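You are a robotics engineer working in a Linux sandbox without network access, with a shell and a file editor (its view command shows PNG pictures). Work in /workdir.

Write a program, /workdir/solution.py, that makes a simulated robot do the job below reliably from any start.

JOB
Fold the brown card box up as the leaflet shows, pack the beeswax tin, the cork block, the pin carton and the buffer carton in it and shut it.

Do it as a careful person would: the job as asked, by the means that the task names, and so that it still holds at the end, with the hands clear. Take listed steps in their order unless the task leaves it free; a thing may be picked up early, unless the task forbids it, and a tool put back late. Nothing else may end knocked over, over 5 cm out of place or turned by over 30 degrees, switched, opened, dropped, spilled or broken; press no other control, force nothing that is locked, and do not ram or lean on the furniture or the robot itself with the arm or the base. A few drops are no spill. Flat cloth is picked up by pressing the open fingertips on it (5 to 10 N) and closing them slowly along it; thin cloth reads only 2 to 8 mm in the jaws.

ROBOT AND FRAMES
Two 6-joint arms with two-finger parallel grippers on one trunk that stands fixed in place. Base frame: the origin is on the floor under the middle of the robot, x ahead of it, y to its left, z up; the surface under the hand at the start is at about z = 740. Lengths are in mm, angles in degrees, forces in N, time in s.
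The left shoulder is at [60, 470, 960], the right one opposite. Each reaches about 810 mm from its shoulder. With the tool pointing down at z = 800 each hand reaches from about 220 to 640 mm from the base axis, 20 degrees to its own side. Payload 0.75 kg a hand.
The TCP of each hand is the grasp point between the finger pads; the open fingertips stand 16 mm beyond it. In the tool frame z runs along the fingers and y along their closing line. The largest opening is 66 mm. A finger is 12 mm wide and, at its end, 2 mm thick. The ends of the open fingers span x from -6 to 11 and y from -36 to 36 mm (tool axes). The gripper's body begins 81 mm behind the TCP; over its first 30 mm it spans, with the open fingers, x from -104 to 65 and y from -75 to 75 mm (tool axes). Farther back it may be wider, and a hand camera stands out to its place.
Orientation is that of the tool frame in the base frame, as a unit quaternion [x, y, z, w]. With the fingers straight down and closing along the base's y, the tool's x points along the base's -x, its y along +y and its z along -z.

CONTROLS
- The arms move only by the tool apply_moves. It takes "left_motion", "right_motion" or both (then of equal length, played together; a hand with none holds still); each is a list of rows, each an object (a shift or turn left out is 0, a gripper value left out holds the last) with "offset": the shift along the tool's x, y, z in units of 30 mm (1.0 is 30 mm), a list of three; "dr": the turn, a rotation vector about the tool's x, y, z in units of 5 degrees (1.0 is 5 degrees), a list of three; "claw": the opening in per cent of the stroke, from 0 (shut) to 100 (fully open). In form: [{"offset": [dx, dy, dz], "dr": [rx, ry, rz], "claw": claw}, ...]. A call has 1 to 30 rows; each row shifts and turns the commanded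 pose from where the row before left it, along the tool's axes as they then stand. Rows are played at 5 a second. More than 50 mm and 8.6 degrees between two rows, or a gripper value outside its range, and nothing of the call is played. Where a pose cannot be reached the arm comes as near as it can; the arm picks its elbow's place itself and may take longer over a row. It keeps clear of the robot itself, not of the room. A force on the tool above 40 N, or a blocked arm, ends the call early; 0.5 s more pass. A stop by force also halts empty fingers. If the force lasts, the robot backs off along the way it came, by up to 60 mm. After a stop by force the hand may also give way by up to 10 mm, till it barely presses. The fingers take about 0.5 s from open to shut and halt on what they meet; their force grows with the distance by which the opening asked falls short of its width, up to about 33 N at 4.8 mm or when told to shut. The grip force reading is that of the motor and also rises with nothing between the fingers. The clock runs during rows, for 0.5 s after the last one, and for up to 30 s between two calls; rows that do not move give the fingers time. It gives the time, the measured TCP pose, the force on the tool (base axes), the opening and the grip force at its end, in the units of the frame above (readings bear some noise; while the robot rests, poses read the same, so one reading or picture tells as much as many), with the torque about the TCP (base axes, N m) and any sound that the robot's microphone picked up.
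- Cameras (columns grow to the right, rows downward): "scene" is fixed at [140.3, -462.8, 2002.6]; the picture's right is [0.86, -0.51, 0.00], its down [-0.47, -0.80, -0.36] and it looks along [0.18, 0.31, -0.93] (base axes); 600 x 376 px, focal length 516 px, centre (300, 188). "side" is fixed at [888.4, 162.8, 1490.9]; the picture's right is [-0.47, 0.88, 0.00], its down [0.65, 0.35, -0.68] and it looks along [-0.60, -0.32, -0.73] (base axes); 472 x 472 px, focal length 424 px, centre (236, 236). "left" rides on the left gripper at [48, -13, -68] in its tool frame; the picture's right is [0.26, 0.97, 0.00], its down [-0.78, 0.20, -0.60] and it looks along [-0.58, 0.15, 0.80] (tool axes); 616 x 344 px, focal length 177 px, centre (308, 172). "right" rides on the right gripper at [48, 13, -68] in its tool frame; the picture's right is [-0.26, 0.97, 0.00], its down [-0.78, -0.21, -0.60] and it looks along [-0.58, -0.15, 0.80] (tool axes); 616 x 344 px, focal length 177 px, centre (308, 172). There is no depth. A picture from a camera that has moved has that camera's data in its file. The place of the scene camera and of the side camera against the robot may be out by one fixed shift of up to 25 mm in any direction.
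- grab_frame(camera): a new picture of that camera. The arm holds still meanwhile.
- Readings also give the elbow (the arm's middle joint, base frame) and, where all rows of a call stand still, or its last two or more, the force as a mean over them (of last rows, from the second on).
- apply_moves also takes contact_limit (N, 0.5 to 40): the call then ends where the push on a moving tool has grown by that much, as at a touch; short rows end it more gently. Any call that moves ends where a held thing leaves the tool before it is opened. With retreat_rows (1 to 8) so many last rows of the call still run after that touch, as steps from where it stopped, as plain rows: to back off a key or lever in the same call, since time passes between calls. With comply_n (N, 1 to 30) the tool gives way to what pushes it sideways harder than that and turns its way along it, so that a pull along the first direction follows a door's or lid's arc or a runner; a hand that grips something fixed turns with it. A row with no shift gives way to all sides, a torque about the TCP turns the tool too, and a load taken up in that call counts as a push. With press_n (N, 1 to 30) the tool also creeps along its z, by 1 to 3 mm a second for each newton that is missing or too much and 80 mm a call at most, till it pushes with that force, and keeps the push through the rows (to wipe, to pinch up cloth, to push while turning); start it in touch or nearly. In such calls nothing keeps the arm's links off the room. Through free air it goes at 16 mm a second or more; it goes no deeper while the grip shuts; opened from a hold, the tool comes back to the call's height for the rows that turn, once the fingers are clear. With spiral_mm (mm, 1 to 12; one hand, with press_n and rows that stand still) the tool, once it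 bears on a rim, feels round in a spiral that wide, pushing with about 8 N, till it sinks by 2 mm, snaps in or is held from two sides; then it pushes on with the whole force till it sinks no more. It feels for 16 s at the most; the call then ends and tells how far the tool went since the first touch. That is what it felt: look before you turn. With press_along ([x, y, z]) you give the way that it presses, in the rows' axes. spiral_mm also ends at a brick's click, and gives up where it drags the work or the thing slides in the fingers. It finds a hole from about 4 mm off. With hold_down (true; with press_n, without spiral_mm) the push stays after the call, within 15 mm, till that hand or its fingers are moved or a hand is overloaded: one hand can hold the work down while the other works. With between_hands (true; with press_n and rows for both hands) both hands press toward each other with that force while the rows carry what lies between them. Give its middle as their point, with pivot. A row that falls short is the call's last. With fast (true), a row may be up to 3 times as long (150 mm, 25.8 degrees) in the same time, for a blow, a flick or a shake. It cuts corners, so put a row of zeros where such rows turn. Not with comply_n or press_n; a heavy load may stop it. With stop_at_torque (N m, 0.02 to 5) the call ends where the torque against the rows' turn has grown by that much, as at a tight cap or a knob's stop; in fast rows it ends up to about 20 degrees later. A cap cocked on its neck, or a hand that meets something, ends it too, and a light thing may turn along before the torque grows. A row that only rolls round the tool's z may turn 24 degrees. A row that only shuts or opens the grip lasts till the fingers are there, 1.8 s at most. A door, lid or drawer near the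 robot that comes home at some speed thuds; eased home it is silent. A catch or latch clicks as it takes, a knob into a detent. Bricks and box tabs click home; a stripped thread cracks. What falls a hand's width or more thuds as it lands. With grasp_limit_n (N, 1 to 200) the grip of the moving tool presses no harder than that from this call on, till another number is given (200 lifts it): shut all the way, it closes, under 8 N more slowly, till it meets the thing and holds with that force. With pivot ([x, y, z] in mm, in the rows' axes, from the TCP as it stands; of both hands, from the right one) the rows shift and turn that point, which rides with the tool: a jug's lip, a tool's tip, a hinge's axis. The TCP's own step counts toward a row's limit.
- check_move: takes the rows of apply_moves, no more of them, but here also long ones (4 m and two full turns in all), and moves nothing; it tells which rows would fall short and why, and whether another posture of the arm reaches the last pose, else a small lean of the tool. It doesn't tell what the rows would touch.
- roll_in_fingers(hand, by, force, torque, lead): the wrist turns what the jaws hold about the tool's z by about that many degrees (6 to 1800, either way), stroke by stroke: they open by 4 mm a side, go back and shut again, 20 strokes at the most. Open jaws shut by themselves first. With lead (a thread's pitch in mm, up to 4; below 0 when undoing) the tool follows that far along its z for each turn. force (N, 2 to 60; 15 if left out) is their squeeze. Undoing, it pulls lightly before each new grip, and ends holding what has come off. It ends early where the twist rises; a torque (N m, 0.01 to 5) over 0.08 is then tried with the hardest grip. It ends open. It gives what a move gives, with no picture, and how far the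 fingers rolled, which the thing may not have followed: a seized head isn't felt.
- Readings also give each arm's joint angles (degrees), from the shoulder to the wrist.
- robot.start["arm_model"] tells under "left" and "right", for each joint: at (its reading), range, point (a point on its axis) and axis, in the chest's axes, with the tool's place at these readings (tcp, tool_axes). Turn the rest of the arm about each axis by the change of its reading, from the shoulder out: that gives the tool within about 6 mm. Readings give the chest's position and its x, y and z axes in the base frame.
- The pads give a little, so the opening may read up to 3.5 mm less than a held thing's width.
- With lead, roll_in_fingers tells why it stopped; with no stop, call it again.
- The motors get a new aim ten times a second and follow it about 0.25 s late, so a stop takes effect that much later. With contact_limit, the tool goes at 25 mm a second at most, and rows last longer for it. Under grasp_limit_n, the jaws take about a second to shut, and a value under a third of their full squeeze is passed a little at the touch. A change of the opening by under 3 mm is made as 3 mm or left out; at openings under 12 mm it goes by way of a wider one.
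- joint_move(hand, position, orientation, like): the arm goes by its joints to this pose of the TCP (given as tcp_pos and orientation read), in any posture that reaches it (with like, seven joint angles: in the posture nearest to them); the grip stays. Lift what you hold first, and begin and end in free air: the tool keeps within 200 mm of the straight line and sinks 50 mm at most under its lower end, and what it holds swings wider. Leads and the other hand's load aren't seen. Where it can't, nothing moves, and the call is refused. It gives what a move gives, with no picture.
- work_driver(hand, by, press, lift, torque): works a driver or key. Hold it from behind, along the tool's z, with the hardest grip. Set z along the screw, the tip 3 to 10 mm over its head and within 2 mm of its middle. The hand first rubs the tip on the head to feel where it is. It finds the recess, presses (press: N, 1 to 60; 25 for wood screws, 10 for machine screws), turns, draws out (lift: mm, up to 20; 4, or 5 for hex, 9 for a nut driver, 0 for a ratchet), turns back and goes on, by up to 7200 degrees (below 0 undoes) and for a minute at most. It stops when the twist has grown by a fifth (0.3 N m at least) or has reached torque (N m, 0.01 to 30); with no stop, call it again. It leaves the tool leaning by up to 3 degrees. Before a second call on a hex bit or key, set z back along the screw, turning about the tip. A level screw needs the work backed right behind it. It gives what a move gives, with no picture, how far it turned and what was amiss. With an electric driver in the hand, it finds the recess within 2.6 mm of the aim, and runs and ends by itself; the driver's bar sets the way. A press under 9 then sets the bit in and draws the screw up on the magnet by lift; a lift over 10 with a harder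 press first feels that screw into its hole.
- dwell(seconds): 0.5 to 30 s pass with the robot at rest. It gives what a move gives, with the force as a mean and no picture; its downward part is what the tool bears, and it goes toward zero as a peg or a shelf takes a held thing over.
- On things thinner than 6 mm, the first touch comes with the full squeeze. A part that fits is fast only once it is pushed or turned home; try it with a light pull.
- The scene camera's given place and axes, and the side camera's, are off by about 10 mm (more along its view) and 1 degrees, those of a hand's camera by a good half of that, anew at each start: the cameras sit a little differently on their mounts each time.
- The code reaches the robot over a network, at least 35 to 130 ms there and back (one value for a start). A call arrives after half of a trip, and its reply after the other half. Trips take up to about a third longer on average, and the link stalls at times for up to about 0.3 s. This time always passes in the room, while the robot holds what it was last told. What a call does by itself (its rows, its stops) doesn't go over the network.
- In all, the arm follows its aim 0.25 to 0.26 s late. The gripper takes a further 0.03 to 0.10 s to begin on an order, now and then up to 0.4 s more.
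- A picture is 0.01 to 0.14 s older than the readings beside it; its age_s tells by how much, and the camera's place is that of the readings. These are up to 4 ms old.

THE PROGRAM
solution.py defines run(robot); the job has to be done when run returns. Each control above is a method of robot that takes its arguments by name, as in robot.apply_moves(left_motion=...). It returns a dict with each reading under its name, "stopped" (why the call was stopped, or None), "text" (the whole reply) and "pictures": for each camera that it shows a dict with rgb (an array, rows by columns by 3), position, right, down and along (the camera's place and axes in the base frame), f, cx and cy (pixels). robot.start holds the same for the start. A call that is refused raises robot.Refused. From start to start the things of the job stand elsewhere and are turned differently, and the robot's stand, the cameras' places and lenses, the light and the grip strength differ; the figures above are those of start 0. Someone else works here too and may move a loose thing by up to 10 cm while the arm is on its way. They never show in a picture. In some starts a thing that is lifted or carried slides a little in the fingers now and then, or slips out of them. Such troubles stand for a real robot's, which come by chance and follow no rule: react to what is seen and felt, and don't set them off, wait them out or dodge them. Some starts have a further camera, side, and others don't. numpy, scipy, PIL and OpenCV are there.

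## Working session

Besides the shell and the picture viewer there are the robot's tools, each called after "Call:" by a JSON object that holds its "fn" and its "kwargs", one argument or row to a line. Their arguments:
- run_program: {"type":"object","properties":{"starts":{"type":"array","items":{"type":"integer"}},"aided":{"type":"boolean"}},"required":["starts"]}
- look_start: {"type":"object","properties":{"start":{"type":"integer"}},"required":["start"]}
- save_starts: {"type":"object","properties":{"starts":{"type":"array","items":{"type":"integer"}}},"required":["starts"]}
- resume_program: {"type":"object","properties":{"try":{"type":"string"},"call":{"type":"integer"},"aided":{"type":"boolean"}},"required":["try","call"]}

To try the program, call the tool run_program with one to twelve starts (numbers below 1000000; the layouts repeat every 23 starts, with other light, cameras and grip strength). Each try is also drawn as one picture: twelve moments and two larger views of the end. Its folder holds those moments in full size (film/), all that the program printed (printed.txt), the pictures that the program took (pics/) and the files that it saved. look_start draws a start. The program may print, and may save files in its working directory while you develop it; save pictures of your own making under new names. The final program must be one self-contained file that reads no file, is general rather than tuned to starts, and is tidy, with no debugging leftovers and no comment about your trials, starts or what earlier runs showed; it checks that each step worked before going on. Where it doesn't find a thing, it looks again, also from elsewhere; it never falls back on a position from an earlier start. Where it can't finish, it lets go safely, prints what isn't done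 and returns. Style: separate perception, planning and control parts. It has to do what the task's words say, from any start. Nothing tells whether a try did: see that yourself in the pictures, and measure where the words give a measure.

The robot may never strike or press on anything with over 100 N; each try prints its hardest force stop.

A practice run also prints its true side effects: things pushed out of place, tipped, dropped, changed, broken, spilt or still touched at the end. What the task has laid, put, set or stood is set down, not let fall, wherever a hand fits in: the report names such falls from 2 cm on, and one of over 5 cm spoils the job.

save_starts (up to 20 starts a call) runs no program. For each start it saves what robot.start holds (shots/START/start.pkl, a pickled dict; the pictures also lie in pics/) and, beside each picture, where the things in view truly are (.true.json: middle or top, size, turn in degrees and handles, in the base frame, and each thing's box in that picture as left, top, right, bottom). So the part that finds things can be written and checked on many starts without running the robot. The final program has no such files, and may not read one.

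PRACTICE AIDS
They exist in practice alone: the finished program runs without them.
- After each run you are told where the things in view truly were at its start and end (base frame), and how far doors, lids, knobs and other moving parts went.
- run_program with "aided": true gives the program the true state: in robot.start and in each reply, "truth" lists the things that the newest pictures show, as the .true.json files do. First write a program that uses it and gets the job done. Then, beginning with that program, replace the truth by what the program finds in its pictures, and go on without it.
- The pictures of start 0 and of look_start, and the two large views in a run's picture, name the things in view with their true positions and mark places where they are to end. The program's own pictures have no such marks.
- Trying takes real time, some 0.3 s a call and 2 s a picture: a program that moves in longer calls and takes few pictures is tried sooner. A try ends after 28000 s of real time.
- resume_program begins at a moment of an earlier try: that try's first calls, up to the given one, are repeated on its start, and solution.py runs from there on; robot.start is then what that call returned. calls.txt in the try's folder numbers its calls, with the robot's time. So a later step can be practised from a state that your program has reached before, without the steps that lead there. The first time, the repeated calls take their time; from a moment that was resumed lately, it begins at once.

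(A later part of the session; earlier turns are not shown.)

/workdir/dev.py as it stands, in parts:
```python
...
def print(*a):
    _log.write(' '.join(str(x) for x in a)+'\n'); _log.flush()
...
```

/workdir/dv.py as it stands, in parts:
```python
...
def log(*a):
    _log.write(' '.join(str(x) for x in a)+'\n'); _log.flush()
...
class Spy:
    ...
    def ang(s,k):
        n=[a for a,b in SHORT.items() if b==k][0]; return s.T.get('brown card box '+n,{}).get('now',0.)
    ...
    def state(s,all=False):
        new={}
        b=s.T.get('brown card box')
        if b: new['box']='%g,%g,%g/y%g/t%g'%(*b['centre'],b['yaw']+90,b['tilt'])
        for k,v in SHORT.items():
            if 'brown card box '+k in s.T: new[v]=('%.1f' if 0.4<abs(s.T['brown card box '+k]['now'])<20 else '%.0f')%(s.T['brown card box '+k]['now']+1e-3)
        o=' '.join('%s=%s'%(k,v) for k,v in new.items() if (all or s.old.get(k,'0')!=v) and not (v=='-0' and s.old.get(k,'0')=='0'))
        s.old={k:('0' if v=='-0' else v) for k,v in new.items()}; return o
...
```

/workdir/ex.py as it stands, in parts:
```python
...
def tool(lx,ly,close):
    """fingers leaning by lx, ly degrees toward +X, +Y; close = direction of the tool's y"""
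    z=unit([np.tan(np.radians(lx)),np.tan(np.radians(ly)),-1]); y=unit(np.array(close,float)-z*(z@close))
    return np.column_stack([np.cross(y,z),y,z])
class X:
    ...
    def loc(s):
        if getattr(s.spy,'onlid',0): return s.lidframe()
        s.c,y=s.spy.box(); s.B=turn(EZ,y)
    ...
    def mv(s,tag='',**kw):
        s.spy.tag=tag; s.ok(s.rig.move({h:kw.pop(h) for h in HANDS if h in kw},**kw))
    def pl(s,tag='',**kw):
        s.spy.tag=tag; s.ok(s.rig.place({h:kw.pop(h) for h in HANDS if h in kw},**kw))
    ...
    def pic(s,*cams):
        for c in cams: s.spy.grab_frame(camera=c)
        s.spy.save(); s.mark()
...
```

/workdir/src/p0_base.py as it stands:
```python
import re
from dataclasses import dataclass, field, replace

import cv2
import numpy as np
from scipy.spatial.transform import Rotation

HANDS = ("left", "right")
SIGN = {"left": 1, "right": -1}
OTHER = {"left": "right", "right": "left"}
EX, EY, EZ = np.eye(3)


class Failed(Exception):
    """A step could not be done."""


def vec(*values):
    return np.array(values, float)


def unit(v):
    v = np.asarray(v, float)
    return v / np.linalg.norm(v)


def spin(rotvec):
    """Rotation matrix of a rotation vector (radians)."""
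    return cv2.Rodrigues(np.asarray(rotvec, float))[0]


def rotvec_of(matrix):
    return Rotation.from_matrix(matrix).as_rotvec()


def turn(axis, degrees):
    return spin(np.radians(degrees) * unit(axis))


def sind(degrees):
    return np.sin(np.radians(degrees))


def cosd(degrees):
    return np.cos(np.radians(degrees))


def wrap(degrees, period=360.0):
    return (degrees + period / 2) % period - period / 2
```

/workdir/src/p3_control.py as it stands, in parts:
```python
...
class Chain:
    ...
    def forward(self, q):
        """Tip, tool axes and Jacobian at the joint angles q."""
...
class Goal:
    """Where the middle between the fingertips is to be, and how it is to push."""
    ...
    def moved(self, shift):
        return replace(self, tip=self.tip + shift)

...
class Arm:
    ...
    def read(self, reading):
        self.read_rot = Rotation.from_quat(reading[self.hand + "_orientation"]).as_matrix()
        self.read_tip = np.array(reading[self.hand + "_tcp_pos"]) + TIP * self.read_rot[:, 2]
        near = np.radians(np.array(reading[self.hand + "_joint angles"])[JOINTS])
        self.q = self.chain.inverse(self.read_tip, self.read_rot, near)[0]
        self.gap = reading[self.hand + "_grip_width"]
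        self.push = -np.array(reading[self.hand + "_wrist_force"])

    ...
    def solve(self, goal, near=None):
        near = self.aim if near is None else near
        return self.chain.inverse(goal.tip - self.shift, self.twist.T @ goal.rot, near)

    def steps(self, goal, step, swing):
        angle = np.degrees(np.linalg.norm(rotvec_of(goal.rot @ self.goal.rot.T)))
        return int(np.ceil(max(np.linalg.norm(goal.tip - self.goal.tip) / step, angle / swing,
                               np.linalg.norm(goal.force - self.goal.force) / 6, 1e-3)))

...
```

```bash
cd /workdir; grep -n "def " ex.py | sed -n 30,60p; awk '/def shut3/,/def unflap/' ex.py | cut -c1-260; awk '/def shut7/,0' ex.py | cut -c1-260; cat solution.py; cat L; cat mont.py
```

```text
159:    def backear(s,h,peak=148,r=37,z=29,wait=20):
161:        def at(ph,gap=0,up=0):
173:    def lidframe(s):
175:    def pitch2(s,top=92,L0=40,Xg=15,zg=22,F=7,hx=288,rest=46):
177:        def at(h,ps,gap=0,f=0,up=0,back=False):
194:    def wing(s,h,peak=140):
201:    def flap(s,h,peak=130):
208:    def touch(s,h,z=-2):
214:    def scoop2(s,h,hinge,out,r,M,tilt=10,N=14,tops=(15,30,45),ly=0,back=0.4):
236:    def sweep2(s,h,hinge,out,r0,M,peak,stops=(),r=26,wait=30,tilt=30,ly=0,t0=6):
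239:        def at(th,f=1):
250:    def wing2(s,h,peak=135):
258:    def flap2(s,h,Y=40,peak=132,px=305,wait=30):
270:    def flap3(s,h,Y=40,peak=132,px=315,wait=30):
273:        def at(t,fl,gap=0,up=0):
282:    def flatten(s,h,peak=168,Y=50,r=27,wait=30):
284:        def at(th,off=1.5,f=1): return s.g(H+r*u(th)-off*u(th+90),tool(np.interp(th,[80,150],[0,15]),-12*sg,sg*EX),0,f*np.interp(th,[80,130,170],[0,9,12])*u(th+90))
289:    def tip(s,h,Y=50,px=350,top=44):
291:        def at(t,gap=0,up=0):
297:    def shut(s,h,Y=45,z=3):
304:        def at(g,gap=23,l=None,F=None,b=90):
316:    def shut2(s,h,Y=45,F=14):
325:        def at(g,F=None,ly=None):
336:    def shut3(s,h,Y=10,holds=()):
340:        def at(t,out=0,F=None):
357:    def unflap(s,h,Y=50,px=402,to=17):
359:        def at(t,gap=0,up=0,f=fl):
369:    def shut4(s,h,Y=-30,r=19,M=0.22,Yb=40):
371:        def at(b,l,f,F=None,off=0,k=1):
387:        def both(l,f,k=1):
399:    def shut5(s,h,Y=10,r=15,Ml=0.17,Mf=0.15,extra=4):
    def shut3(s,h,Y=10,holds=()):
        sg=SIGN[h]; o=OTHER[h]; s.loc(); P=vec(61.5,sg*Y,1.5); u=lambda t:vec(cosd(t),0,sind(t)); b0=s.spy.ang('BW')
        Rh=tool(37,0,EY); b=s.rig[o]; T=vec(5,-sg*106.5,24); oh=lambda gap,up=0:s.g(T+up*vec(-.3,0,1),Rh,gap)
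        s.pl('far',within=9,**{o:oh(30,80)}); s.pl('over',**{o:oh(30,45)}); s.mv('down',step=15,**{o:oh(30)}); s.mv('grip',rest=3,**{o:oh(0)}); s.loc()
        def at(t,out=0,F=None):
            H=P+43.2*u(min(t,90))+114*u(t); l=np.interp(t,[50,65,80,100,162,168,176],[18,33,48,54,54,40,20]); R=tool(l,0,EY)
            if F is None: F=np.interp(t,[b0,55,78,120,150],[0,1,5,5,4])*u(np.interp(t,[55,78,115,160],[-150,-116,-98,-95]))
            k=np.clip((t-158)/6,0,1); p=H+(1-k)*(20*R[:,2]-11.3*R[:,0])+k*(-20*u(t)+1.5*u(t-90)-5.5*R[:,0])
            return s.g(p+out*EX,R,0,F)
        s.pl('far',within=9,**{h:[s.rig[h].goal.moved(30*EZ),at(b0,10).moved(85*EZ)]})
        s.pl('down',within=6,**{h:[at(b0,14).moved(60*EZ),at(b0,14)]})
        s.mv('raise',step=12,**{h:[at(t) for t in np.linspace(b0,80,8)]}); s.mv('raise',step=12,**{h:[at(t) for t in np.linspace(80,112,8)]}); s.pic('side')
        s.mv('open',rest=2,**{o:oh(24)}); s.pl('leave',within=9,**{o:[oh(24).moved(s.B@vec(-28,0,36)),oh(24).moved(s.B@vec(-30,-sg*110,50))]})
        a=112
        for c in (130,145,155,162,168,174,180):
            s.mv('lid%d'%c,step=8,swing=4,**{h:[at(t) for t in np.linspace(a,c,4)]}); a=c
        s.pic('side'); s.at=at
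        for n in holds:
            s.mv('press',step=8,**{h:[at(t) for t in (160,168,174,180)]+[at(180,F=-10*EZ)]},rest=2)
            for i in range(n): s.spy.dwell(seconds=30)
            s.mv('ease',step=8,**{h:[at(t,F=0*EZ) for t in (180,172,164)]+[at(164,F=0*EZ).moved(s.B@(100*(u(t)-u(164)))) for t in (155,145,135,125)]},rest=3); s.spy.dwell(seconds=5)
    def unflap(s,h,Y=50,px=402,to=17):
    def shut7(s,h,Y=30,Yw=-5,d=50):
        sg=SIGN[h]; o=OTHER[h]; s.loc(); P=vec(61.5,sg*Y,1.5); u=lambda t:vec(cosd(t),0,sind(t)); b0=s.spy.ang('BW'); b=s.rig[o]; a=s.rig[h]
        def at(t,out=0):
            H=P+43.2*u(min(t,90))+114*u(t); R=tool(np.interp(t,[50,65,80,100],[18,33,48,54]),0,EY)
            F=np.interp(t,[b0,55,78,120,150],[0,1,4,4,2.5])*u(np.interp(t,[55,78,115,160],[-150,-116,-98,-95]))
            return s.g(H+20*R[:,2]-11.3*R[:,0]+out*EX,R,0,F)
        s.pl('down',within=6,**{h:[at(b0,24).moved(60*EZ),at(b0,16)]})
        s.mv('raise',step=12,**{h:[at(t) for t in np.linspace(b0,80,8)]}); s.mv('raise',step=12,**{h:[at(t) for t in np.linspace(80,116,8)]})
        g=b.goal; s.mv('open',rest=2,**{o:replace(g,gap=24)}); g=b.goal
        s.pl('leave',within=9,**{o:[g.moved(s.B@vec(-28,0,36)),g.moved(s.B@vec(-50,-sg*120,50))]})
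        s.mv('lid155',step=8,**{h:[at(t) for t in np.linspace(116,155,8)]}); s.pic('side'); s.loc()
        def on(g,d,l=-5,ly=35,N=None):
            R=turn(EX,-sg*ly)@tool(l,0,EY); n=u(90-g); N=0.15/d*1000 if N is None else N
            return s.g(P+43.2*EZ+d*u(180-g)+1.5*n+(5.5*abs(R[:,0]@n)+2*abs(R[:,1]@n))*n,R,0,-N*u(90-g/2))
        s.mv('slide',step=8,**{h:[on(25,92,40,5),on(25,70,15,20),on(25,d)]}); s.pic('side'); s.loc()
        def w(X,z=54,F=0):
            R=turn(EX,sg*25)@tool(16,0,EY); return s.g(vec(X,-sg*Yw,z)+5.5*R[:,0],R,0,(F,0,0))
        s.pl('wall',within=2,**{o:[w(-85,90).moved(s.B@(-sg*100*EY)),w(-85,70),w(-80)]}); s.pic('side',o)
        s.mv('bend',step=4,**{o:w(-64,F=2)}); s.mv('bend',step=4,**{o:w(-50,F=4),h:on(25,d,N=5)}); s.pic('side')
        s.mv('land',step=4,**{o:w(-50,F=4),h:on(18,d,N=9)}); s.mv('land',step=4,**{o:w(-48,F=5),h:on(14,d,N=15)});  s.pic('side')
        s.mv('push',step=4,**{o:w(-46,F=8),h:on(10,d,N=15)}); s.pic('side')
        s.mv('ease',step=8,**{o:[w(-56),w(-80,60),w(-85,100)]})
        s.mv('press',step=5,**{h:on(0,d,N=18)},rest=2); s.pic('side')
        s.mv('up',**{h:[on(0,d,N=0),on(0,d,N=0).moved(70*EZ)]}); s.spy.dwell(seconds=30); s.pic('side')
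import sys; sys.path.insert(0,'/workdir')
from ex import *
def run(robot):
    x=X(robot,282,'058'); log(x.spy.state(True)); x.shut7('right')
#!/bin/bash
d=$(ls -d /workdir/runs/${1:-}* | tail -1); cat $d/log.txt
import sys,cv2,glob,numpy as np
# usage: mont.py run out cols scale name... ; name = prefix of pic e.g. 003_right or index list
run=sorted(glob.glob('runs/%s*'%sys.argv[1]))[-1]; cols=int(sys.argv[2]); sc=float(sys.argv[3])
fs=[]
for n in sys.argv[4:]:
    crop=None
    if '@' in n: n,c=n.split('@'); crop=[int(v) for v in c.split(',')]
    for f in sorted(glob.glob(f'{run}/pics/{n}*.png')+glob.glob(f'{run}/{n}*.png')): fs.append((f,crop))
ims=[]
for f,crop in fs:
    im=cv2.imread(f)
    if crop: im=im[crop[1]:crop[3],crop[0]:crop[2]]
    im=cv2.resize(im,None,fx=sc,fy=sc,interpolation=cv2.INTER_CUBIC if sc>1 else cv2.INTER_AREA)
    cv2.putText(im,f.split('/')[-1][:-4],(3,14),0,0.5,(0,0,255),1); ims.append(im)
h=max(i.shape[0] for i in ims); w=max(i.shape[1] for i in ims)
ims=[cv2.copyMakeBorder(i,0,h-i.shape[0],0,w-i.shape[1],0) for i in ims]
while len(ims)%cols: ims.append(np.zeros_like(ims[0]))
cv2.imwrite('v/a.png',np.vstack([np.hstack(ims[i:i+cols]) for i in range(0,len(ims),cols)])); print(len(fs),'pics')
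```

View /workdir/start0/pics/000_scene.png

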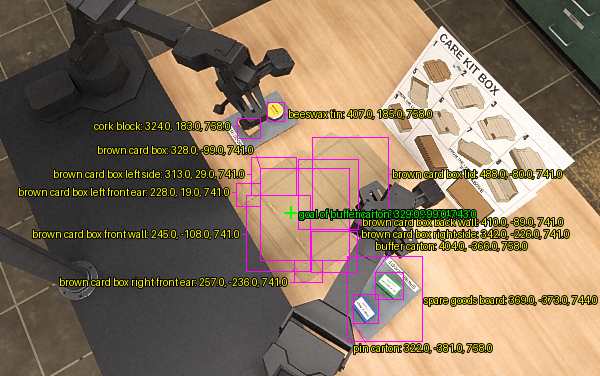

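```bash
cd /workdir; cat >> ex.py <<'E'
    def shut8(s,h,Y=35,Yv=55,g0=22):
        sg=SIGN[h]; o=OTHER[h]; s.loc(); P=vec(61.5,sg*Y,1.5); u=lambda t:vec(cosd(t),0,sind(t)); b0=s.spy.ang('BW'); b=s.rig[o]; a=s.rig[h]
        def at(t,out=0):
            H=P+43.2*u(min(t,90))+114*u(t); R=tool(np.interp(t,[50,65,80,100],[18,33,48,54]),0,EY)
            F=np.interp(t,[b0,55,78,120,150],[0,1,4,4,2.5])*u(np.interp(t,[55,78,115,160],[-150,-116,-98,-95]))
            return s.g(H+20*R[:,2]-11.3*R[:,0]+out*EX,R,0,F)
        s.pl('down',within=6,**{h:[at(b0,24).moved(60*EZ),at(b0,16)]})
        s.mv('raise',step=12,**{h:[at(t) for t in np.linspace(b0,80,8)]}); s.mv('raise',step=12,**{h:[at(t) for t in np.linspace(80,116,8)]})
        g=b.goal; s.mv('open',rest=2,**{o:replace(g,gap=24)}); g=b.goal
        s.pl('leave',within=9,**{o:[g.moved(s.B@vec(-28,0,36)),g.moved(s.B@vec(-50,-sg*120,50))]})
        s.mv('lid160',step=8,**{h:[at(t) for t in np.linspace(116,160,8)]}); s.pic('side'); s.loc()
    def vee(s,o,g,Yv=55,off=0,F=(0,0,0),lat=28):
        so=SIGN[o]; u=lambda t:vec(cosd(t),0,sind(t)); A=vec(61.5,so*Yv,44.7)+58*u(180-g)+4*u(90-g)
        lean=-np.degrees(np.arccos((64.5-A[0])/66)); lean=np.interp(g,[0,22],[-18,-34]); R=tool(lean,0,so*EX); c=u(lean)
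        R=turn(c,-so*lat)@R
        return s.g(A+33*c+off*u(90+lean),R,66,F)
    def wall(s,h,X,z=55,F=0,Yw=35):
        sg=SIGN[h]; R=turn(EX,-sg*22)@tool(16,0,EY); return s.g(vec(X,sg*Yw,z)+5.5*R[:,0],R,0,(F,0,0))
    def shut9(s,h):
        sg=SIGN[h]; o=OTHER[h]; a=s.rig[h]; s.spy.finger={o:EX}
        s.pl('vee',within=2,**{o:[s.vee(o,22,190,70),s.vee(o,22,55,40),s.vee(o,22,55,6)]}); s.mv('vee',step=4,**{o:s.vee(o,22,F=(0,0,-1))}); s.pic('side')
        g=replace(a.goal,force=np.zeros(3))
        s.mv('unhook',step=6,**{h:[g.moved(s.B@vec(0,0,22)),g.moved(s.B@vec(-55,0,30))]}); s.loc()
        s.pl('wall',within=2,**{h:[s.wall(h,-90,85),s.wall(h,-84)]}); s.pic('side',h)
        for X,F in((-68,1),(-58,3),(-48,4.5)): s.mv('bend',step=4,**{h:s.wall(h,X,F=F),o:s.vee(o,22,F=(-0.6*F,0,-1.5))})
        s.pic('side')
        for g in(16,11): s.mv('in',step=4,**{o:s.vee(o,g,F=(-4,0,-5))})
        s.pic('side')
        s.mv('ease',step=6,**{h:[s.wall(h,-58),s.wall(h,-80,60)],o:s.vee(o,11,F=(0,0,-5))})
        s.mv('press',step=4,**{o:s.vee(o,0,F=(0,0,-12))},rest=2); s.pic('side')
        s.mv('up',step=8,**{o:[s.vee(o,0),s.vee(o,0,off=50)]}); s.spy.dwell(seconds=30); s.spy.dwell(seconds=30); s.pic('side')
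E
cat > solution.py <<'E'
import sys; sys.path.insert(0,'/workdir')
from ex import *
def run(robot):
    x=X(robot,282,'058'); log(x.spy.state(True)); x.shut8('right'); x.shut9('right')
E
```

```text
(no output)
```

Call:
{"fn": "resume_program", "kwargs": {
  "try": "058_start18",
  "call": 282,
  "aided": true
}}

```text
start 18: the program ran to its end; ended at 943 s after 31 calls; force stops 0; side effects: care box lid is still touched; picture: runs/062_start18/film.png
truly, at the start (base frame, mm): brown card box middle [319.0, -54.0, 741.0], turned -85.0 degrees; beeswax tin middle [325.0, 183.0, 758.0], turned 134.0 degrees; brown card box inside top [321.0, -54.0, 743.0], turned -85.0 degrees; cork block middle [385.0, 240.0, 758.0], turned 142.0 degrees; pin carton middle [312.0, -390.0, 758.0], turned 54.0 degrees; buffer carton middle [384.0, -433.0, 758.0], turned 65.0 degrees; brown card box left side middle [308.0, 74.0, 741.0], turned to 0.0 degrees (shut 90.0, open 0.0); brown card box left back ear middle [391.0, 80.0, 741.0], turned to 0.0 degrees (shut 90.0, open 0.0); brown card box left front ear middle [223.0, 67.0, 741.0], turned to -0.0 degrees (shut 90.0, open 0.0); finish goods board middle [360.0, 216.0, 744.0], turned 134.0 degrees; brown card box right side middle [330.0, -182.0, 741.0], turned to 0.0 degrees (shut 90.0, open 0.0); brown card box left lid wing middle [473.0, 77.0, 741.0], turned to 0.0 degrees (shut 90.0, open 0.0); brown card box back wall middle [402.0, -47.0, 741.0], turned to -0.0 degrees (shut 90.0, open 0.0); brown card box right back ear middle [412.0, -174.0, 741.0], turned to 0.0 degrees (shut 90.0, open 0.0); brown card box right front ear middle [245.0, -188.0, 741.0], turned to -0.0 degrees (shut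 90.0, open 0.0); brown card box front wall middle [236.0, -61.0, 741.0], turned to -0.0 degrees (shut 90.0, open 0.0)
truly, at the end (base frame, mm): brown card box middle [318.0, -100.0, 741.0], turned -57.0 degrees; beeswax tin middle [325.0, 183.0, 758.0], turned 134.0 degrees; brown card box inside top [319.0, -99.0, 743.0], turned -57.0 degrees; cork block middle [385.0, 240.0, 758.0], turned 142.0 degrees; pin carton middle [312.0, -390.0, 758.0], turned 54.0 degrees; buffer carton middle [384.0, -433.0, 758.0], turned 65.0 degrees; brown card box wall top middle [269.0, -132.0, 785.0], turned to 80.0 degrees (shut 90.0, open 0.0); brown card box inner wall middle [272.0, -130.0, 765.0], turned to 98.9 degrees (shut 90.0, open 0.0); brown card box front wall middle [266.0, -134.0, 763.0], turned to 89.4 degrees (shut 90.0, open 0.0); brown card box lid middle [381.0, -59.0, 832.0], turned to 47.8 degrees (shut 90.0, open 0.0); brown card box left lid wing middle [313.0, 16.0, 831.0], turned to 99.6 degrees (shut 90.0, open 0.0); brown card box lid flap middle [360.0, -72.0, 897.0], turned to 43.1 degrees (shut 90.0, open 0.0); brown card box back wall middle [380.0, -59.0, 759.0], turned to 53.9 degrees (shut 90.0, open 0.0); brown card box left back ear middle [323.0, 2.0, 763.0], turned to 86.0 degrees (shut 90.0, open 0.0); brown card box left side middle [259.0, -10.0, 763.0], turned to 88.6 degrees (shut 90.0, open 0.0); brown card box right side middle [377.0, -189.0, 763.0], turned to 88.6 degrees (shut 90.0, open 0.0)
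truly, parts that move: brown card box left side turns from 90 (shut) to 0 (open) degrees: 0 at the start, 0 to 88.7 on the way, 88.6 at the end; brown card box left back ear turns from 90 (shut) to 0 (open) degrees: 0 at the start, 0 to 90.1 on the way, 86 at the end; brown card box left front ear turns from 90 (shut) to 0 (open) degrees: -0 at the start, -0 to -0 on the way, -0 at the end; brown card box right side turns from 90 (shut) to 0 (open) degrees: 0 at the start, 0 to 88.8 on the way, 88.6 at the end; brown card box left lid wing turns from 90 (shut) to 0 (open) degrees: 0 at the start, 0 to 99.8 on the way, 99.6 at the end; brown card box back wall turns from 90 (shut) to 0 (open) degrees: -0 at the start, -0 to 90.6 on the way, 53.9 at the end; brown card box right back ear turns from 90 (shut) to 0 (open) degrees: 0 at the start, 0 to 90.1 on the way, 89.9 at the end; brown card box right front ear turns from 90 (shut) to 0 (open) degrees: -0 at the start, -0 to -0 on the way, -0 at the end
```

```bash
cd /workdir; ./L
```

```text
box=344,-72,744/y9/t1 LS=88 RS=89 LFE=90 RFE=90 LBE=85 RBE=88 FW=89 WT=80 IW=99 BW=47 LID=0.8 FLAP=58 LW=100 RW=93
#283 down R(201,-36,100) e(-1.5,-0.5,-1.0) P(-8,-4,1)   | box=344,-72,743/y9/t1 LID=0.9 FLAP=60 
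#284 raise R(108,-34,147) e(-4.4,1.2,-4.7) P(-4,-3,2)   | box=343,-72,742/y9/t1 LBE=89 BW=79 LID=5.1 FLAP=75 
#285 raise R(36,-34,142) e(-1.4,-0.4,-2.6) P(-4,-4,-0)   | box=342,-73,742/y8/t1 LBE=90 BW=91 LID=23 FLAP=62 
#286 open L(11,105,22) e(1.7,-4.6,-1.7) P(-0,1,-0) w24  | box=334,-74,741/y7/t0 LID=20 
#287 leave L(-41,223,72) e(2.4,-4.6,-1.6) P(-1,3,2) w24  | box=333,-74,741/y7/t0 RBE=90 LID=19.9 
#288 lid160 R(-12,-33,79) e(-0.8,1.5,-2.1) P(-1,0,-2)   | box=334,-74,741/y7/t0 LID=66 
#289  pic side |  
#290 vee L(65.4,50.0,50.5) e(-2.1,-3.0,11.8) P(-0,0,-1)   |  
#291  L(66.0,51.3,44.5) e(-1.5,-2.7,6.0) P(-0,-0,-1)   |  
#292  L(66.6,54.7,38.8) e(-0.7,-0.1,0.5) P(1,0,-0)   |  
#293 vee L(64.4,57.6,27.8) e(0.7,2.4,-5.2) P(1,-3,-4)   | LID=68 
#294  pic side |  
#295 unhook R(-67,-33,111) e(-0.7,1.6,-0.4) P(-1,-3,3)   | LS=89 
#296 wall R(-90,-34,56) e(-1.1,0.5,2.1) P(-0,-1,-1)   | LID=69 
#297  R(-91,-34,53) e(-1.7,0.0,-0.5) P(1,-0,-2)   |  
#298  pic side |  
#299  pic right |  
#300 bend L(64.3,57.0,25.4) e(0.7,2.6,-7.5) P(-0,-1,-3)  R(-75,-32,53) e(0.1,0.5,-0.6) P(4,3,-1)   | box=335,-74,741/y8/t0 FLAP=65 
#301 bend L(63.8,54.4,25.9) e(2.6,3.3,-6.9) P(-5,1,-5)  R(-68,-31,53) e(3.3,-1.7,-0.5) P(5,3,1)   | box=340,-73,741/y11/t0 FLAP=76 
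#302 bend L(62.5,48.6,26.9) e(1.4,3.6,-5.7) P(-3,-2,-4)  R(-63,-25,55) e(7.6,-4.3,1.0) P(5,2,0)   | box=346,-73,741/y18/t0 LID=67 FLAP=85 
#303  pic side |  
#304 in L(63.8,45.1,27.0) e(1.0,3.5,-4.5) P(-6,2,-3)   | box=346,-72,741/y20/t0 LID=72 FLAP=80 
#305 in L(65.5,44.0,31.0) e(2.4,2.6,0.6) P(-5,2,-7)   |  
#306  pic side |  
#307 ease L(64.6,43.3,30.7) e(0.5,0.2,-0.2) P(0,-1,-2)  R(-100,-9,59) e(1.8,0.8,0.6) P(-2,-2,2)   | box=346,-74,741/y20/t0 BW=90 LID=74 FLAP=62 
#308 press L(67.1,43.1,27.7) e(2.7,0.2,-0.3) P(-1,2,-11)   | box=347,-73,741/y20/t0 BW=91 LID=86 FLAP=29 
#309  pic side |  
#310 up L(127.2,27.8,73.8) e(2.1,0.9,-1.9) P(0,0,3)   | box=318,-100,741/y33/t0 LBE=86 BW=56 LID=49 FLAP=43 
#311   | BW=54 LID=48 
#312   |  
#313  pic side |  
```

```bash
cd /workdir; python - <<'E'
import re
s=open('ex.py').read()
s=s.replace("def vee(s,o,g,Yv=55,","def vee(s,o,g,Yv=15,").replace("def wall(s,h,X,z=55,F=0,Yw=35)","def wall(s,h,X,z=55,F=0,Yw=-15)").replace("s.vee(o,22,55,40),s.vee(o,22,55,6)","s.vee(o,22,30,40),s.vee(o,22,15,6)").replace("lat=28","lat=34")
s=s.replace("for X,F in((-68,1),(-58,3),(-48,4.5))","for X,F in((-68,1),(-58,3),(-48,4.5),(-44,5))")
open('ex.py','w').write(s)
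E
cat > solution.py <<'E'
import sys; sys.path.insert(0,'/workdir')
from ex import *
def run(robot):
    x=X(robot,289,'062'); log(x.spy.state(True)); x.shut9('right')
E
```

```text
(no output)
```

Call:
{"fn": "resume_program", "kwargs": {
  "try": "062_start18",
  "call": 289,
  "aided": true
}}

```text
start 18: the program crashed; ended at 868 s after 7 calls; force stops 1, the hardest at 49 N; side effects: care box lid is still touched; picture: runs/063_start18/film.png
truly, at the start (base frame, mm): brown card box middle [319.0, -54.0, 741.0], turned -85.0 degrees; beeswax tin middle [325.0, 183.0, 758.0], turned 134.0 degrees; brown card box inside top [321.0, -54.0, 743.0], turned -85.0 degrees; cork block middle [385.0, 240.0, 758.0], turned 142.0 degrees; pin carton middle [312.0, -390.0, 758.0], turned 54.0 degrees; buffer carton middle [384.0, -433.0, 758.0], turned 65.0 degrees; brown card box left side middle [308.0, 74.0, 741.0], turned to 0.0 degrees (shut 90.0, open 0.0); brown card box left back ear middle [391.0, 80.0, 741.0], turned to 0.0 degrees (shut 90.0, open 0.0); brown card box left front ear middle [223.0, 67.0, 741.0], turned to -0.0 degrees (shut 90.0, open 0.0); finish goods board middle [360.0, 216.0, 744.0], turned 134.0 degrees; brown card box right side middle [330.0, -182.0, 741.0], turned to 0.0 degrees (shut 90.0, open 0.0); brown card box left lid wing middle [473.0, 77.0, 741.0], turned to 0.0 degrees (shut 90.0, open 0.0); brown card box back wall middle [402.0, -47.0, 741.0], turned to -0.0 degrees (shut 90.0, open 0.0); brown card box right back ear middle [412.0, -174.0, 741.0], turned to 0.0 degrees (shut 90.0, open 0.0); brown card box right front ear middle [245.0, -188.0, 741.0], turned to -0.0 degrees (shut 90.0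, open 0.0); brown card box front wall middle [236.0, -61.0, 741.0], turned to -0.0 degrees (shut 90.0, open 0.0)
truly, at the end (base frame, mm): brown card box middle [334.0, -74.0, 741.0], turned -83.0 degrees; beeswax tin middle [325.0, 183.0, 758.0], turned 134.0 degrees; cork block middle [385.0, 240.0, 758.0], turned 142.0 degrees; pin carton middle [312.0, -390.0, 758.0], turned 54.0 degrees; buffer carton middle [384.0, -433.0, 758.0], turned 65.0 degrees; brown card box lid middle [343.0, -73.0, 806.0], turned to 66.7 degrees (shut 90.0, open 0.0); brown card box lid flap middle [278.0, -81.0, 817.0], turned to 61.6 degrees (shut 90.0, open 0.0); brown card box wall top middle [276.0, -81.0, 785.0], turned to 79.9 degrees (shut 90.0, open 0.0); brown card box inner wall middle [279.0, -81.0, 765.0], turned to 99.0 degrees (shut 90.0, open 0.0); brown card box front wall middle [272.0, -82.0, 763.0], turned to 89.4 degrees (shut 90.0, open 0.0); brown card box right side middle [347.0, -180.0, 763.0], turned to 88.5 degrees (shut 90.0, open 0.0); brown card box back wall middle [395.0, -67.0, 763.0], turned to 90.6 degrees (shut 90.0, open 0.0); finish goods board middle [360.0, 216.0, 744.0], turned 134.0 degrees; brown card box left side middle [321.0, 32.0, 763.0], turned to 88.5 degrees (shut 90.0, open 0.0); brown card box left lid wing middle [322.0, 25.0, 793.0], turned to 99.7 degrees (shut 90.0, open 0.0); spare goods board middle [354.0, -415.0, 744.0], turned 59.0 degrees
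truly, parts that move: brown card box left side turns from 90 (shut) to 0 (open) degrees: 0 at the start, 0 to 88.5 on the way, 88.5 at the end; brown card box left back ear turns from 90 (shut) to 0 (open) degrees: 0 at the start, 0 to 90.1 on the way, 90 at the end; brown card box left front ear turns from 90 (shut) to 0 (open) degrees: -0 at the start, -0 to -0 on the way, -0 at the end; brown card box right side turns from 90 (shut) to 0 (open) degrees: 0 at the start, 0 to 88.5 on the way, 88.5 at the end; brown card box left lid wing turns from 90 (shut) to 0 (open) degrees: 0 at the start, 0 to 99.8 on the way, 99.7 at the end; brown card box back wall turns from 90 (shut) to 0 (open) degrees: -0 at the start, -0 to 90.6 on the way, 90.6 at the end; brown card box right back ear turns from 90 (shut) to 0 (open) degrees: 0 at the start, 0 to 90.1 on the way, 90.1 at the end; brown card box right front ear turns from 90 (shut) to 0 (open) degrees: -0 at the start, -0 to -0 on the way, -0 at the end
Traceback (most recent call last):
  File "solution.py", line 4, in run
    x=X(robot,289,'062'); log(x.spy.state(True)); x.shut9('right')
                                                  ~~~~~~~^^^^^^^^^
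  File "/workdir/ex.py", line 497, in shut9
    s.pl('vee',within=2,**{o:[s.vee(o,22,190,70),s.vee(o,22,30,40),s.vee(o,22,15,6)]}); s.mv('vee',step=4,**{o:s.vee(o,22,F=(0,0,-1))}); s.pic('side')
                                                                                        ~~~~^^^^^^^^^^^^^^^^^^^^^^^^^^^^^^^^^^^^^^^^^^^
  File "/workdir/ex.py", line 25, in mv
    s.spy.tag=tag; s.ok(s.rig.move({h:kw.pop(h) for h in HANDS if h in kw},**kw))
                   ~~~~^^^^^^^^^^^^^^^^^^^^^^^^^^^^^^^^^^^^^^^^^^^^^^^^^^^^^^^^^^
  File "/workdir/ex.py", line 29, in ok
    if not v: s.pic('scene','left','right'); raise Failed('stopped')
                                             ^^^^^^^^^^^^^^^^^^^^^^^
p0_base.Failed: stopped
```

```bash
cd /workdir; ./L
```

```text
box=334,-74,741/y7/t0 LS=88 RS=89 LFE=90 RFE=90 LBE=90 RBE=90 FW=89 WT=80 IW=99 BW=91 LID=66 FLAP=62 LW=100 RW=93
#290 vee L(19.5,228.8,84.1) e(-32.9,196.4,32.3) P(-1,0,2) w44  |  
#291  L(14.5,173.2,188.9) e(-56.7,161.4,122.1) P(2,-1,-1)   |  
#292  L(-148.3,250.9,188.8) e(-196.9,245.7,101.9) P(1,-1,-1)   | LID=67 
#293 vee L(1.5,189.8,0.5) e(-62.6,192.4,-49.8) P(2,-4,-3)   |  stopped in row 18 (left hand): the force on the tool passed its limit at 49 N (the readings are from after the stop); the commanded pose is now the measured one
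#294  pic scene |  
#295  pic left |  
#296  pic right | LS=89 
```

```bash
cd /workdir; ls runs/063*; cat runs/063*/calls.txt | tail -8 | cut -c1-400; python - <<'E'
import pickle,numpy as np
m,rec=pickle.load(open('runs/063_start18/rec.pkl','rb'))
np.set_printoptions(precision=1,suppress=True)
print(m['left']['range'])
for r in rec: print(r['left']['joint angles'], r['left']['tcp_pos'], r['left']['c'][0], r['right']['joint angles'])
m,rec=pickle.load(open('runs/062_start18/rec.pkl','rb'))
for r in rec[4:9]: print(r['left']['joint angles'], r['left']['tcp_pos'], r['left']['c'][0])
E
cat kin.py | head -40; cat col.py | cut -c1-220; cat t3.py | cut -c1-200
```

```text
calls.txt
film
film.png
log.txt
pics
pics.pkl
printed.txt
rec.pkl
snap.pkl
solution.py
289 855.9 s grab_frame
290 858.1 s apply_moves
291 860.8 s apply_moves
292 863.4 s apply_moves
293 867.4 s apply_moves
294 867.5 s grab_frame
295 867.6 s grab_frame
296 867.7 s grab_frame
[[-175.0, 175.0], [-104.0, 70.0], [0.0, 0.0], [2.0, 178.0], [-175.0, 175.0], [-105.0, 126.0], [-175.0, 175.0]]
[53.6, 10.8, 0.0, 129.8, -15.2, 7.7, 42.7] [309.7, 143.2, 842.5] [379.2 -51.  831.8] [74.2, 26.7, 0.0, 121.3, -87.7, 46.9, 138.8]
[37.7, 12.6, 0.0, 138.4, -56.8, -55.8, 6.2] [294.2, 114.4, 923.1] [373.7 -41.6 908.9] [74.2, 26.7, 0.0, 121.4, -87.7, 47.0, 138.8]
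[32.1, 30.5, 0.0, 135.8, -100.2, -93.0, -53.2] [157.3, 177.4, 898.4] [306.6 221.9 844.2] [74.2, 26.7, 0.0, 121.4, -87.7, 47.0, 138.8]
[51.2, 31.2, 0.0, 109.6, -162.3, -38.1, -78.2] [284.8, 131.1, 757.6] [197.8  -2.9 882.3] [74.2, 26.8, 0.0, 121.4, -87.7, 47.0, 138.8]
[77.8, 21.4, 0.0, 120.0, -53.4, 49.4, 126.1] [255.2, 141.4, 825.1] [256.1 136.3 846. ]
[77.9, 21.3, 0.0, 120.3, -53.5, 49.3, 126.1] [255.0, 142.5, 825.1] [256.1 136.3 846. ]
[42.9, 52.8, 0.0, 63.0, 47.9, 69.1, -54.7] [372.2, -9.1, 819.9] [375.9 -13.2 836.3]
[42.9, 53.2, 0.0, 63.2, 47.9, 68.4, -53.6] [372.7, -8.7, 814.2] [377.  -11.5 829.2]
[42.9, 53.6, 0.0, 63.2, 47.1, 68.3, -52.2] [373.1, -6.2, 808.8] [377.8 -10.1 825.6]
import numpy as np
from scipy.spatial.transform import Rotation as Rot
IDX=[0,1,3,4,5,6]
def rod(a,t):
    K=np.array([[0,-a[2],a[1]],[a[2],0,-a[0]],[-a[1],a[0],0]]); return np.eye(3)+np.sin(t)*K+(1-np.cos(t))*K@K
class Kin:
    def __init__(s,m,chest=(0,0,960)):
        s.q0=np.radians(np.array(m['at'])[IDX]); s.lim=np.radians(np.array(m['range'])[IDX])
        s.pt=np.array(m['point'])[IDX]+chest; ax=np.array(m['axis'])[IDX]; s.ax=ax/np.linalg.norm(ax,axis=1)[:,None]
        s.p=np.array(m['tcp'])+chest; s.R=Rot.from_matrix(np.array(m['tool_axes']).T).as_matrix()
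    def fk(s,q):
        R=np.eye(3); t=np.zeros(3); P=[];A=[]
        for i in range(6):
            P.append(R@s.pt[i]+t); A.append(R@s.ax[i])
            Q=rod(s.ax[i],q[i]-s.q0[i]); t=t+R@(s.pt[i]-Q@s.pt[i]); R=R@Q
        p=R@s.p+t; P=np.array(P);A=np.array(A)
        J=np.vstack([np.cross(A,p-P).T,A.T])
        return p,R@s.R,J,P
    def ik(s,p,R,q):
        q=np.array(q,float)
        for it in range(60):
            p1,R1,J,_=s.fk(q)
            e=np.r_[p-p1,200*Rot.from_matrix(R@R1.T).as_rotvec()]
            if np.linalg.norm(e)<0.01: break
            Jw=J*np.array([1,1,1,200,200,200])[:,None]
            dq=np.linalg.solve(Jw.T@Jw+25*np.eye(6),Jw.T@e)
            q=np.clip(q+dq/max(1,np.abs(dq).max()/0.3),s.lim[:,0],s.lim[:,1])
        return q,np.linalg.norm(e)
import sys; sys.path.insert(0,'/workdir/src')
from p1_model import *
NAMES={'LS':'left side','RS':'right side','LFE':'left front ear','RFE':'right front ear','LBE':'left back ear','RBE':'right back ear','FW':'front wall','WT':'wall top','IW':'inner wall','BW':'back wall','LID':'lid','FLAP
BACK={v:k for k,v in NAMES.items()}
def tool(lx,ly,close):
    z=unit([np.tan(np.radians(lx)),np.tan(np.radians(ly)),-1]); y=unit(np.array(close,float)-z*(z@close))
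    return np.column_stack([np.cross(y,z),y,z])
def boxpts(x,y,h,st=4):
    ax=[np.linspace(a,b,int(abs(b-a)/st)+2) for a,b in(x,y,h)]; G=np.stack(np.meshgrid(*ax,indexing='ij'),-1)
    m=np.zeros(G.shape[:3],bool); m[[0,-1]]=m[:,[0,-1]]=True; m[:,:,[0,-1]]=True
    return G[m]*[1,1,-1]
def grip(gap):
    P={}
    for n,s in(('f+',1),('f-',-1)):
        o=[]
        for h in np.arange(0,87,2.):
            w=min(5.5+.287*h,25); o.append(boxpts((-w,w),(gap/2+.07*h,gap/2+2+.42*h),(h,h),2))
        o=np.vstack(o); w=np.minimum(5.5-.287*o[:,2],25)
        o=o[(abs(abs(o[:,0])-w)<1e-6)|(abs(o[:,1]-gap/2+.07*o[:,2])<1e-6)|(abs(o[:,1]-gap/2-2+.42*o[:,2])<1e-6)]
        P[n]=np.unique(o,axis=0)*[1,s,1]
    P['body']=boxpts((-37,37),(-77,77),(87,120)); P['cam']=boxpts((40,65),(-25,25),(86,110)); P['d405']=boxpts((-105,-60),(-22,22),(103,155)); P['wrist']=boxpts((-60,37),(-35,35),(120,230))
    return P
def pdist(p,outline):
    o=outline; a=o; b=np.roll(o,-1,0); d=b-a
    t=np.clip(np.einsum('nij,ij->ni',p[:,None,:2]-a,d)/(d*d).sum(1),0,1); e=np.linalg.norm(p[:,None,:2]-a-t[...,None]*d,axis=2).min(1)
    r=p[:,None,:2]-a; cr=d[:,0]*r[...,1]-d[:,1]*r[...,0]; ins=(cr>0).all(1)|(cr<0).all(1)
    dz=abs(p[:,2]-1.5)-1.5
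    return np.where(ins,dz,np.hypot(e,np.maximum(dz,0)))
def cloud(tip,R,gap,finger=None):
    tip=np.array(tip,float)
    if finger is not None: tip=tip-np.sign(R[:,1]@finger)*gap/2*R[:,1]
    return {n:p@R.T+tip for n,p in grip(gap).items()}
def check(C,ang={},xb=330,lim=15,pose=None,other=None):
    F=panel_frames({NAMES[k]:v for k,v in ang.items()}); out=[]
    for n,p in C.items():
        q=p if pose is None else (p-pose[1])@pose[0]
        for k,pan in PANELS.items():
            R,t=F[k]; d=pdist((q-t)@R,pan.outline).min()
            if d<lim: out.append('%s/%s %.0f'%(n,BACK.get(k,k),d))
        dx=p[:,0]-(180-xb); dz=np.maximum(46-p[:,2],p[:,2]-110); d=np.where((dx<0)&(dz<0),np.maximum(dx,dz),np.hypot(np.maximum(dx,0),np.maximum(dz,0))).min()
        if d<lim+10: out.append('%s/PLAT %.0f'%(n,d))
        if p[:,2].min()<lim and n[0]!='f': out.append('%s/TABLE %.0f'%(n,p[:,2].min()))
    if other:
        from scipy.spatial import cKDTree
        T=cKDTree(np.vstack(list(other.values())))
        for n,p in C.items():
            d=T.query(p)[0].min()
            if d<lim+15: out.append('%s/HAND %.0f'%(n,d))
    return ', '.join(out)
from col import *
for l,ly,lw in((-5,35,25),(5,35,25),(-5,30,20)):
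    D=cloud((15,-30,69),turn(EX,ly)@tool(l,0,EY),0); W=cloud((-53,-5,54),turn(EX,-lw)@tool(16,0,EY),0)
    A=dict(LS=90,RS=90,LFE=90,RFE=90,LBE=90,RBE=90,FW=90,WT=80,IW=99,BW=90,LID=65,FLAP=100,LW=100,RW=100)
    print(check(D,A,340,other=W,lim=20)); print('   ',check(W,A,340))
```

```bash
cd /workdir; python - <<'E'
s=open('src/p3_control.py').read()
s=s.replace('''    def steps(self, goal, step, swing):''','''    def glide(self, *goals):
        """Goals along straight lines in the joints, through the given ones."""
        path, q, gap = [], self.aim, self.goal.gap
        for goal in goals:
            end, miss = self.solve(goal, self.chain.rest)
            if miss > 3:
                raise Failed(f"the {self.hand} hand cannot reach {np.round(goal.tip)}")
            count = int(np.degrees(np.abs(end - q).max()) / 6) + 1
            for part in np.arange(1, count + 1) / count:
                tip, rot, _ = self.chain.forward(q + part * (end - q))
                path.append(Goal(tip + self.shift, self.twist @ rot, gap + part * (goal.gap - gap)))
            q, gap = end, goal.gap
        return path

    def steps(self, goal, step, swing):''')
open('src/p3_control.py','w').write(s)
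s=open('ex.py').read()
s=s.replace("[s.vee(o,22,190,70),s.vee(o,22,30,40),s.vee(o,22,15,6)]","s.rig[o].glide(s.vee(o,22,130,70))+[s.vee(o,22,30,40),s.vee(o,22,15,6)]")
open('ex.py','w').write(s)
E
```

```text
(no output)
```

Call:
{"fn": "resume_program", "kwargs": {
  "try": "062_start18",
  "call": 289,
  "aided": true
}}

```text
start 18: the program ran to its end; ended at 947 s after 25 calls; force stops 0; side effects: care box lid is still touched; picture: runs/064_start18/film.png
truly, at the start (base frame, mm): brown card box middle [319.0, -54.0, 741.0], turned -85.0 degrees; beeswax tin middle [325.0, 183.0, 758.0], turned 134.0 degrees; brown card box inside top [321.0, -54.0, 743.0], turned -85.0 degrees; cork block middle [385.0, 240.0, 758.0], turned 142.0 degrees; pin carton middle [312.0, -390.0, 758.0], turned 54.0 degrees; buffer carton middle [384.0, -433.0, 758.0], turned 65.0 degrees; brown card box left side middle [308.0, 74.0, 741.0], turned to 0.0 degrees (shut 90.0, open 0.0); brown card box left back ear middle [391.0, 80.0, 741.0], turned to 0.0 degrees (shut 90.0, open 0.0); brown card box left front ear middle [223.0, 67.0, 741.0], turned to -0.0 degrees (shut 90.0, open 0.0); finish goods board middle [360.0, 216.0, 744.0], turned 134.0 degrees; brown card box right side middle [330.0, -182.0, 741.0], turned to 0.0 degrees (shut 90.0, open 0.0); brown card box left lid wing middle [473.0, 77.0, 741.0], turned to 0.0 degrees (shut 90.0, open 0.0); brown card box back wall middle [402.0, -47.0, 741.0], turned to -0.0 degrees (shut 90.0, open 0.0); brown card box right back ear middle [412.0, -174.0, 741.0], turned to 0.0 degrees (shut 90.0, open 0.0); brown card box right front ear middle [245.0, -188.0, 741.0], turned to -0.0 degrees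 (shut 90.0, open 0.0); brown card box front wall middle [236.0, -61.0, 741.0], turned to -0.0 degrees (shut 90.0, open 0.0)
truly, at the end (base frame, mm): brown card box middle [279.0, -94.0, 741.0], turned -75.0 degrees; beeswax tin middle [325.0, 183.0, 758.0], turned 134.0 degrees; brown card box inside top [280.0, -93.0, 743.0], turned -75.0 degrees; cork block middle [385.0, 240.0, 758.0], turned 142.0 degrees; pin carton middle [312.0, -390.0, 758.0], turned 54.0 degrees; buffer carton middle [384.0, -433.0, 758.0], turned 65.0 degrees; brown card box lid middle [357.0, -73.0, 832.0], turned to 44.3 degrees (shut 90.0, open 0.0); brown card box wall top middle [222.0, -109.0, 785.0], turned to 80.0 degrees (shut 90.0, open 0.0); brown card box inner wall middle [226.0, -108.0, 765.0], turned to 98.9 degrees (shut 90.0, open 0.0); brown card box front wall middle [219.0, -110.0, 763.0], turned to 89.4 degrees (shut 90.0, open 0.0); brown card box lid flap middle [335.0, -79.0, 895.0], turned to 57.6 degrees (shut 90.0, open 0.0); brown card box left front ear middle [202.0, -31.0, 764.0], turned to 89.5 degrees (shut 90.0, open 0.0); brown card box left side middle [251.0, 10.0, 763.0], turned to 88.6 degrees (shut 90.0, open 0.0); brown card box left lid wing middle [316.0, 19.0, 833.0], turned to 99.6 degrees (shut 90.0, open 0.0); brown card box back wall middle [351.0, -75.0, 759.0], turned to 52.7 degrees (shut 90.0, open 0.0); brown card box left back ear middle [316.0, 1.0, 763.0], turned to 85.8 degrees (shut 90.0, open 0.0)
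truly, parts that move: brown card box left side turns from 90 (shut) to 0 (open) degrees: 0 at the start, 0 to 88.7 on the way, 88.6 at the end; brown card box left back ear turns from 90 (shut) to 0 (open) degrees: 0 at the start, 0 to 85.8 on the way, 85.8 at the end; brown card box left front ear turns from 90 (shut) to 0 (open) degrees: -0 at the start, -0 to 89.8 on the way, 89.5 at the end; brown card box right side turns from 90 (shut) to 0 (open) degrees: 0 at the start, 0 to 88.6 on the way, 88.6 at the end; brown card box left lid wing turns from 90 (shut) to 0 (open) degrees: 0 at the start, 0 to 99.7 on the way, 99.6 at the end; brown card box back wall turns from 90 (shut) to 0 (open) degrees: -0 at the start, -0 to 90.6 on the way, 52.7 at the end; brown card box right back ear turns from 90 (shut) to 0 (open) degrees: 0 at the start, 0 to 90.1 on the way, 88.5 at the end; brown card box right front ear turns from 90 (shut) to 0 (open) degrees: -0 at the start, -0 to -0 on the way, -0 at the end
```

```bash
cd /workdir; ./L
```

```text
box=334,-74,741/y7/t0 LS=88 RS=89 LFE=90 RFE=90 LBE=90 RBE=90 FW=89 WT=80 IW=99 BW=91 LID=66 FLAP=62 LW=100 RW=93
#290 vee L(79.9,140.4,80.6) e(14.4,122.4,41.8) P(2,-2,-1) w63  |  
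#291  L(64.3,14.3,43.1) e(-3.0,0.9,4.4) P(3,-4,-2)   | LID=67 
#292  L(66.9,13.5,40.2) e(-0.4,-0.6,1.6) P(0,-1,0)   |  
#293 vee L(65.6,14.3,34.5) e(1.9,-0.5,1.1) P(-0,0,-1)   | LS=89 
#294  pic side |  
#295 unhook R(-61,-36,110) e(-1.2,0.5,-0.9) P(-0,-4,4)   | box=329,-75,741/y5/t0 BW=90 LID=60 
#296 wall R(-91,16,52) e(-1.8,0.5,-1.2) P(-0,-0,0)   |  
#297  R(-90,16,52) e(-0.8,0.3,-1.7) P(1,1,-1)   |  
#298  pic side |  
#299  pic right |  
#300 bend L(73.4,14.4,37.2) e(5.2,-0.0,3.8) P(-0,-4,-3)  R(-69,19,55) e(-0.1,1.3,1.5) P(4,2,-1)   | box=325,-76,741/y6/t0 RBE=89 BW=89 LID=57 FLAP=69 
#301 bend L(75.3,15.3,38.3) e(7.4,0.5,5.2) P(-2,-2,-6)  R(-59,18,54) e(-0.1,0.5,0.5) P(4,3,0)   | BW=87 LID=56 FLAP=85 
#302 bend L(75.4,14.7,38.4) e(5.0,-0.5,5.3) P(-7,3,-3)  R(-41,18,55) e(5.1,-1.9,1.9) P(4,2,-0)   | box=323,-78,741/y7/t0 FLAP=115 
#303 bend L(75.9,14.7,38.9) e(4.4,-0.2,5.7) P(-0,-3,-5)  R(-36,18,56) e(5.7,-1.6,2.5) P(5,3,-0)   | box=322,-78,741/y7/t0 LID=55 FLAP=123 
#304  pic side |  
#305 in L(78.3,14.8,43.0) e(6.6,-0.4,11.2) P(-8,2,-6)   | BW=86 LID=56 
#306 in L(80.1,14.3,46.3) e(8.0,-0.9,15.7) P(-7,1,-8)   | LID=57 
#307  pic side | FLAP=122 
#308 ease L(78.8,13.2,42.4) e(6.2,-1.6,11.1) P(-2,2,-2)  R(-76,20,61) e(1.1,-0.3,2.2) P(-2,-4,3)   | BW=84 LID=66 FLAP=62 
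#309 press L(71.5,13.2,29.3) e(-2.3,-0.8,1.2) P(-3,4,-5)   | box=322,-77,741/y7/t0 RBE=90 BW=91 LID=84 FLAP=42 
#310  pic side |  
#311 up L(135.8,4.2,81.5) e(-0.2,-1.7,5.5) P(-1,1,3)   | box=279,-94,741/y15/t0 RBE=89 BW=54 LID=45 FLAP=58 
#312   | BW=53 
#313   | LID=44 
#314  pic side | LBE=86 
```

```bash
cd /workdir; ls runs/064*/pics; python mont.py 064 3 2 298_side@120,90,400,370 304_side@120,90,400,370 307_side@120,90,400,370
```

```text
346_side.json
346_side.png
351_side.json
351_side.png
355_side.json
355_side.png
356_right.json
356_right.png
361_side.json
361_side.png
364_side.json
364_side.png
367_side.json
367_side.png
372_side.json
372_side.pngTraceback (most recent call last):
  File "/workdir/mont.py", line 15, in <module>
    h=max(i.shape[0] for i in ims); w=max(i.shape[1] for i in ims)
ValueError: max() iterable argument is empty
```

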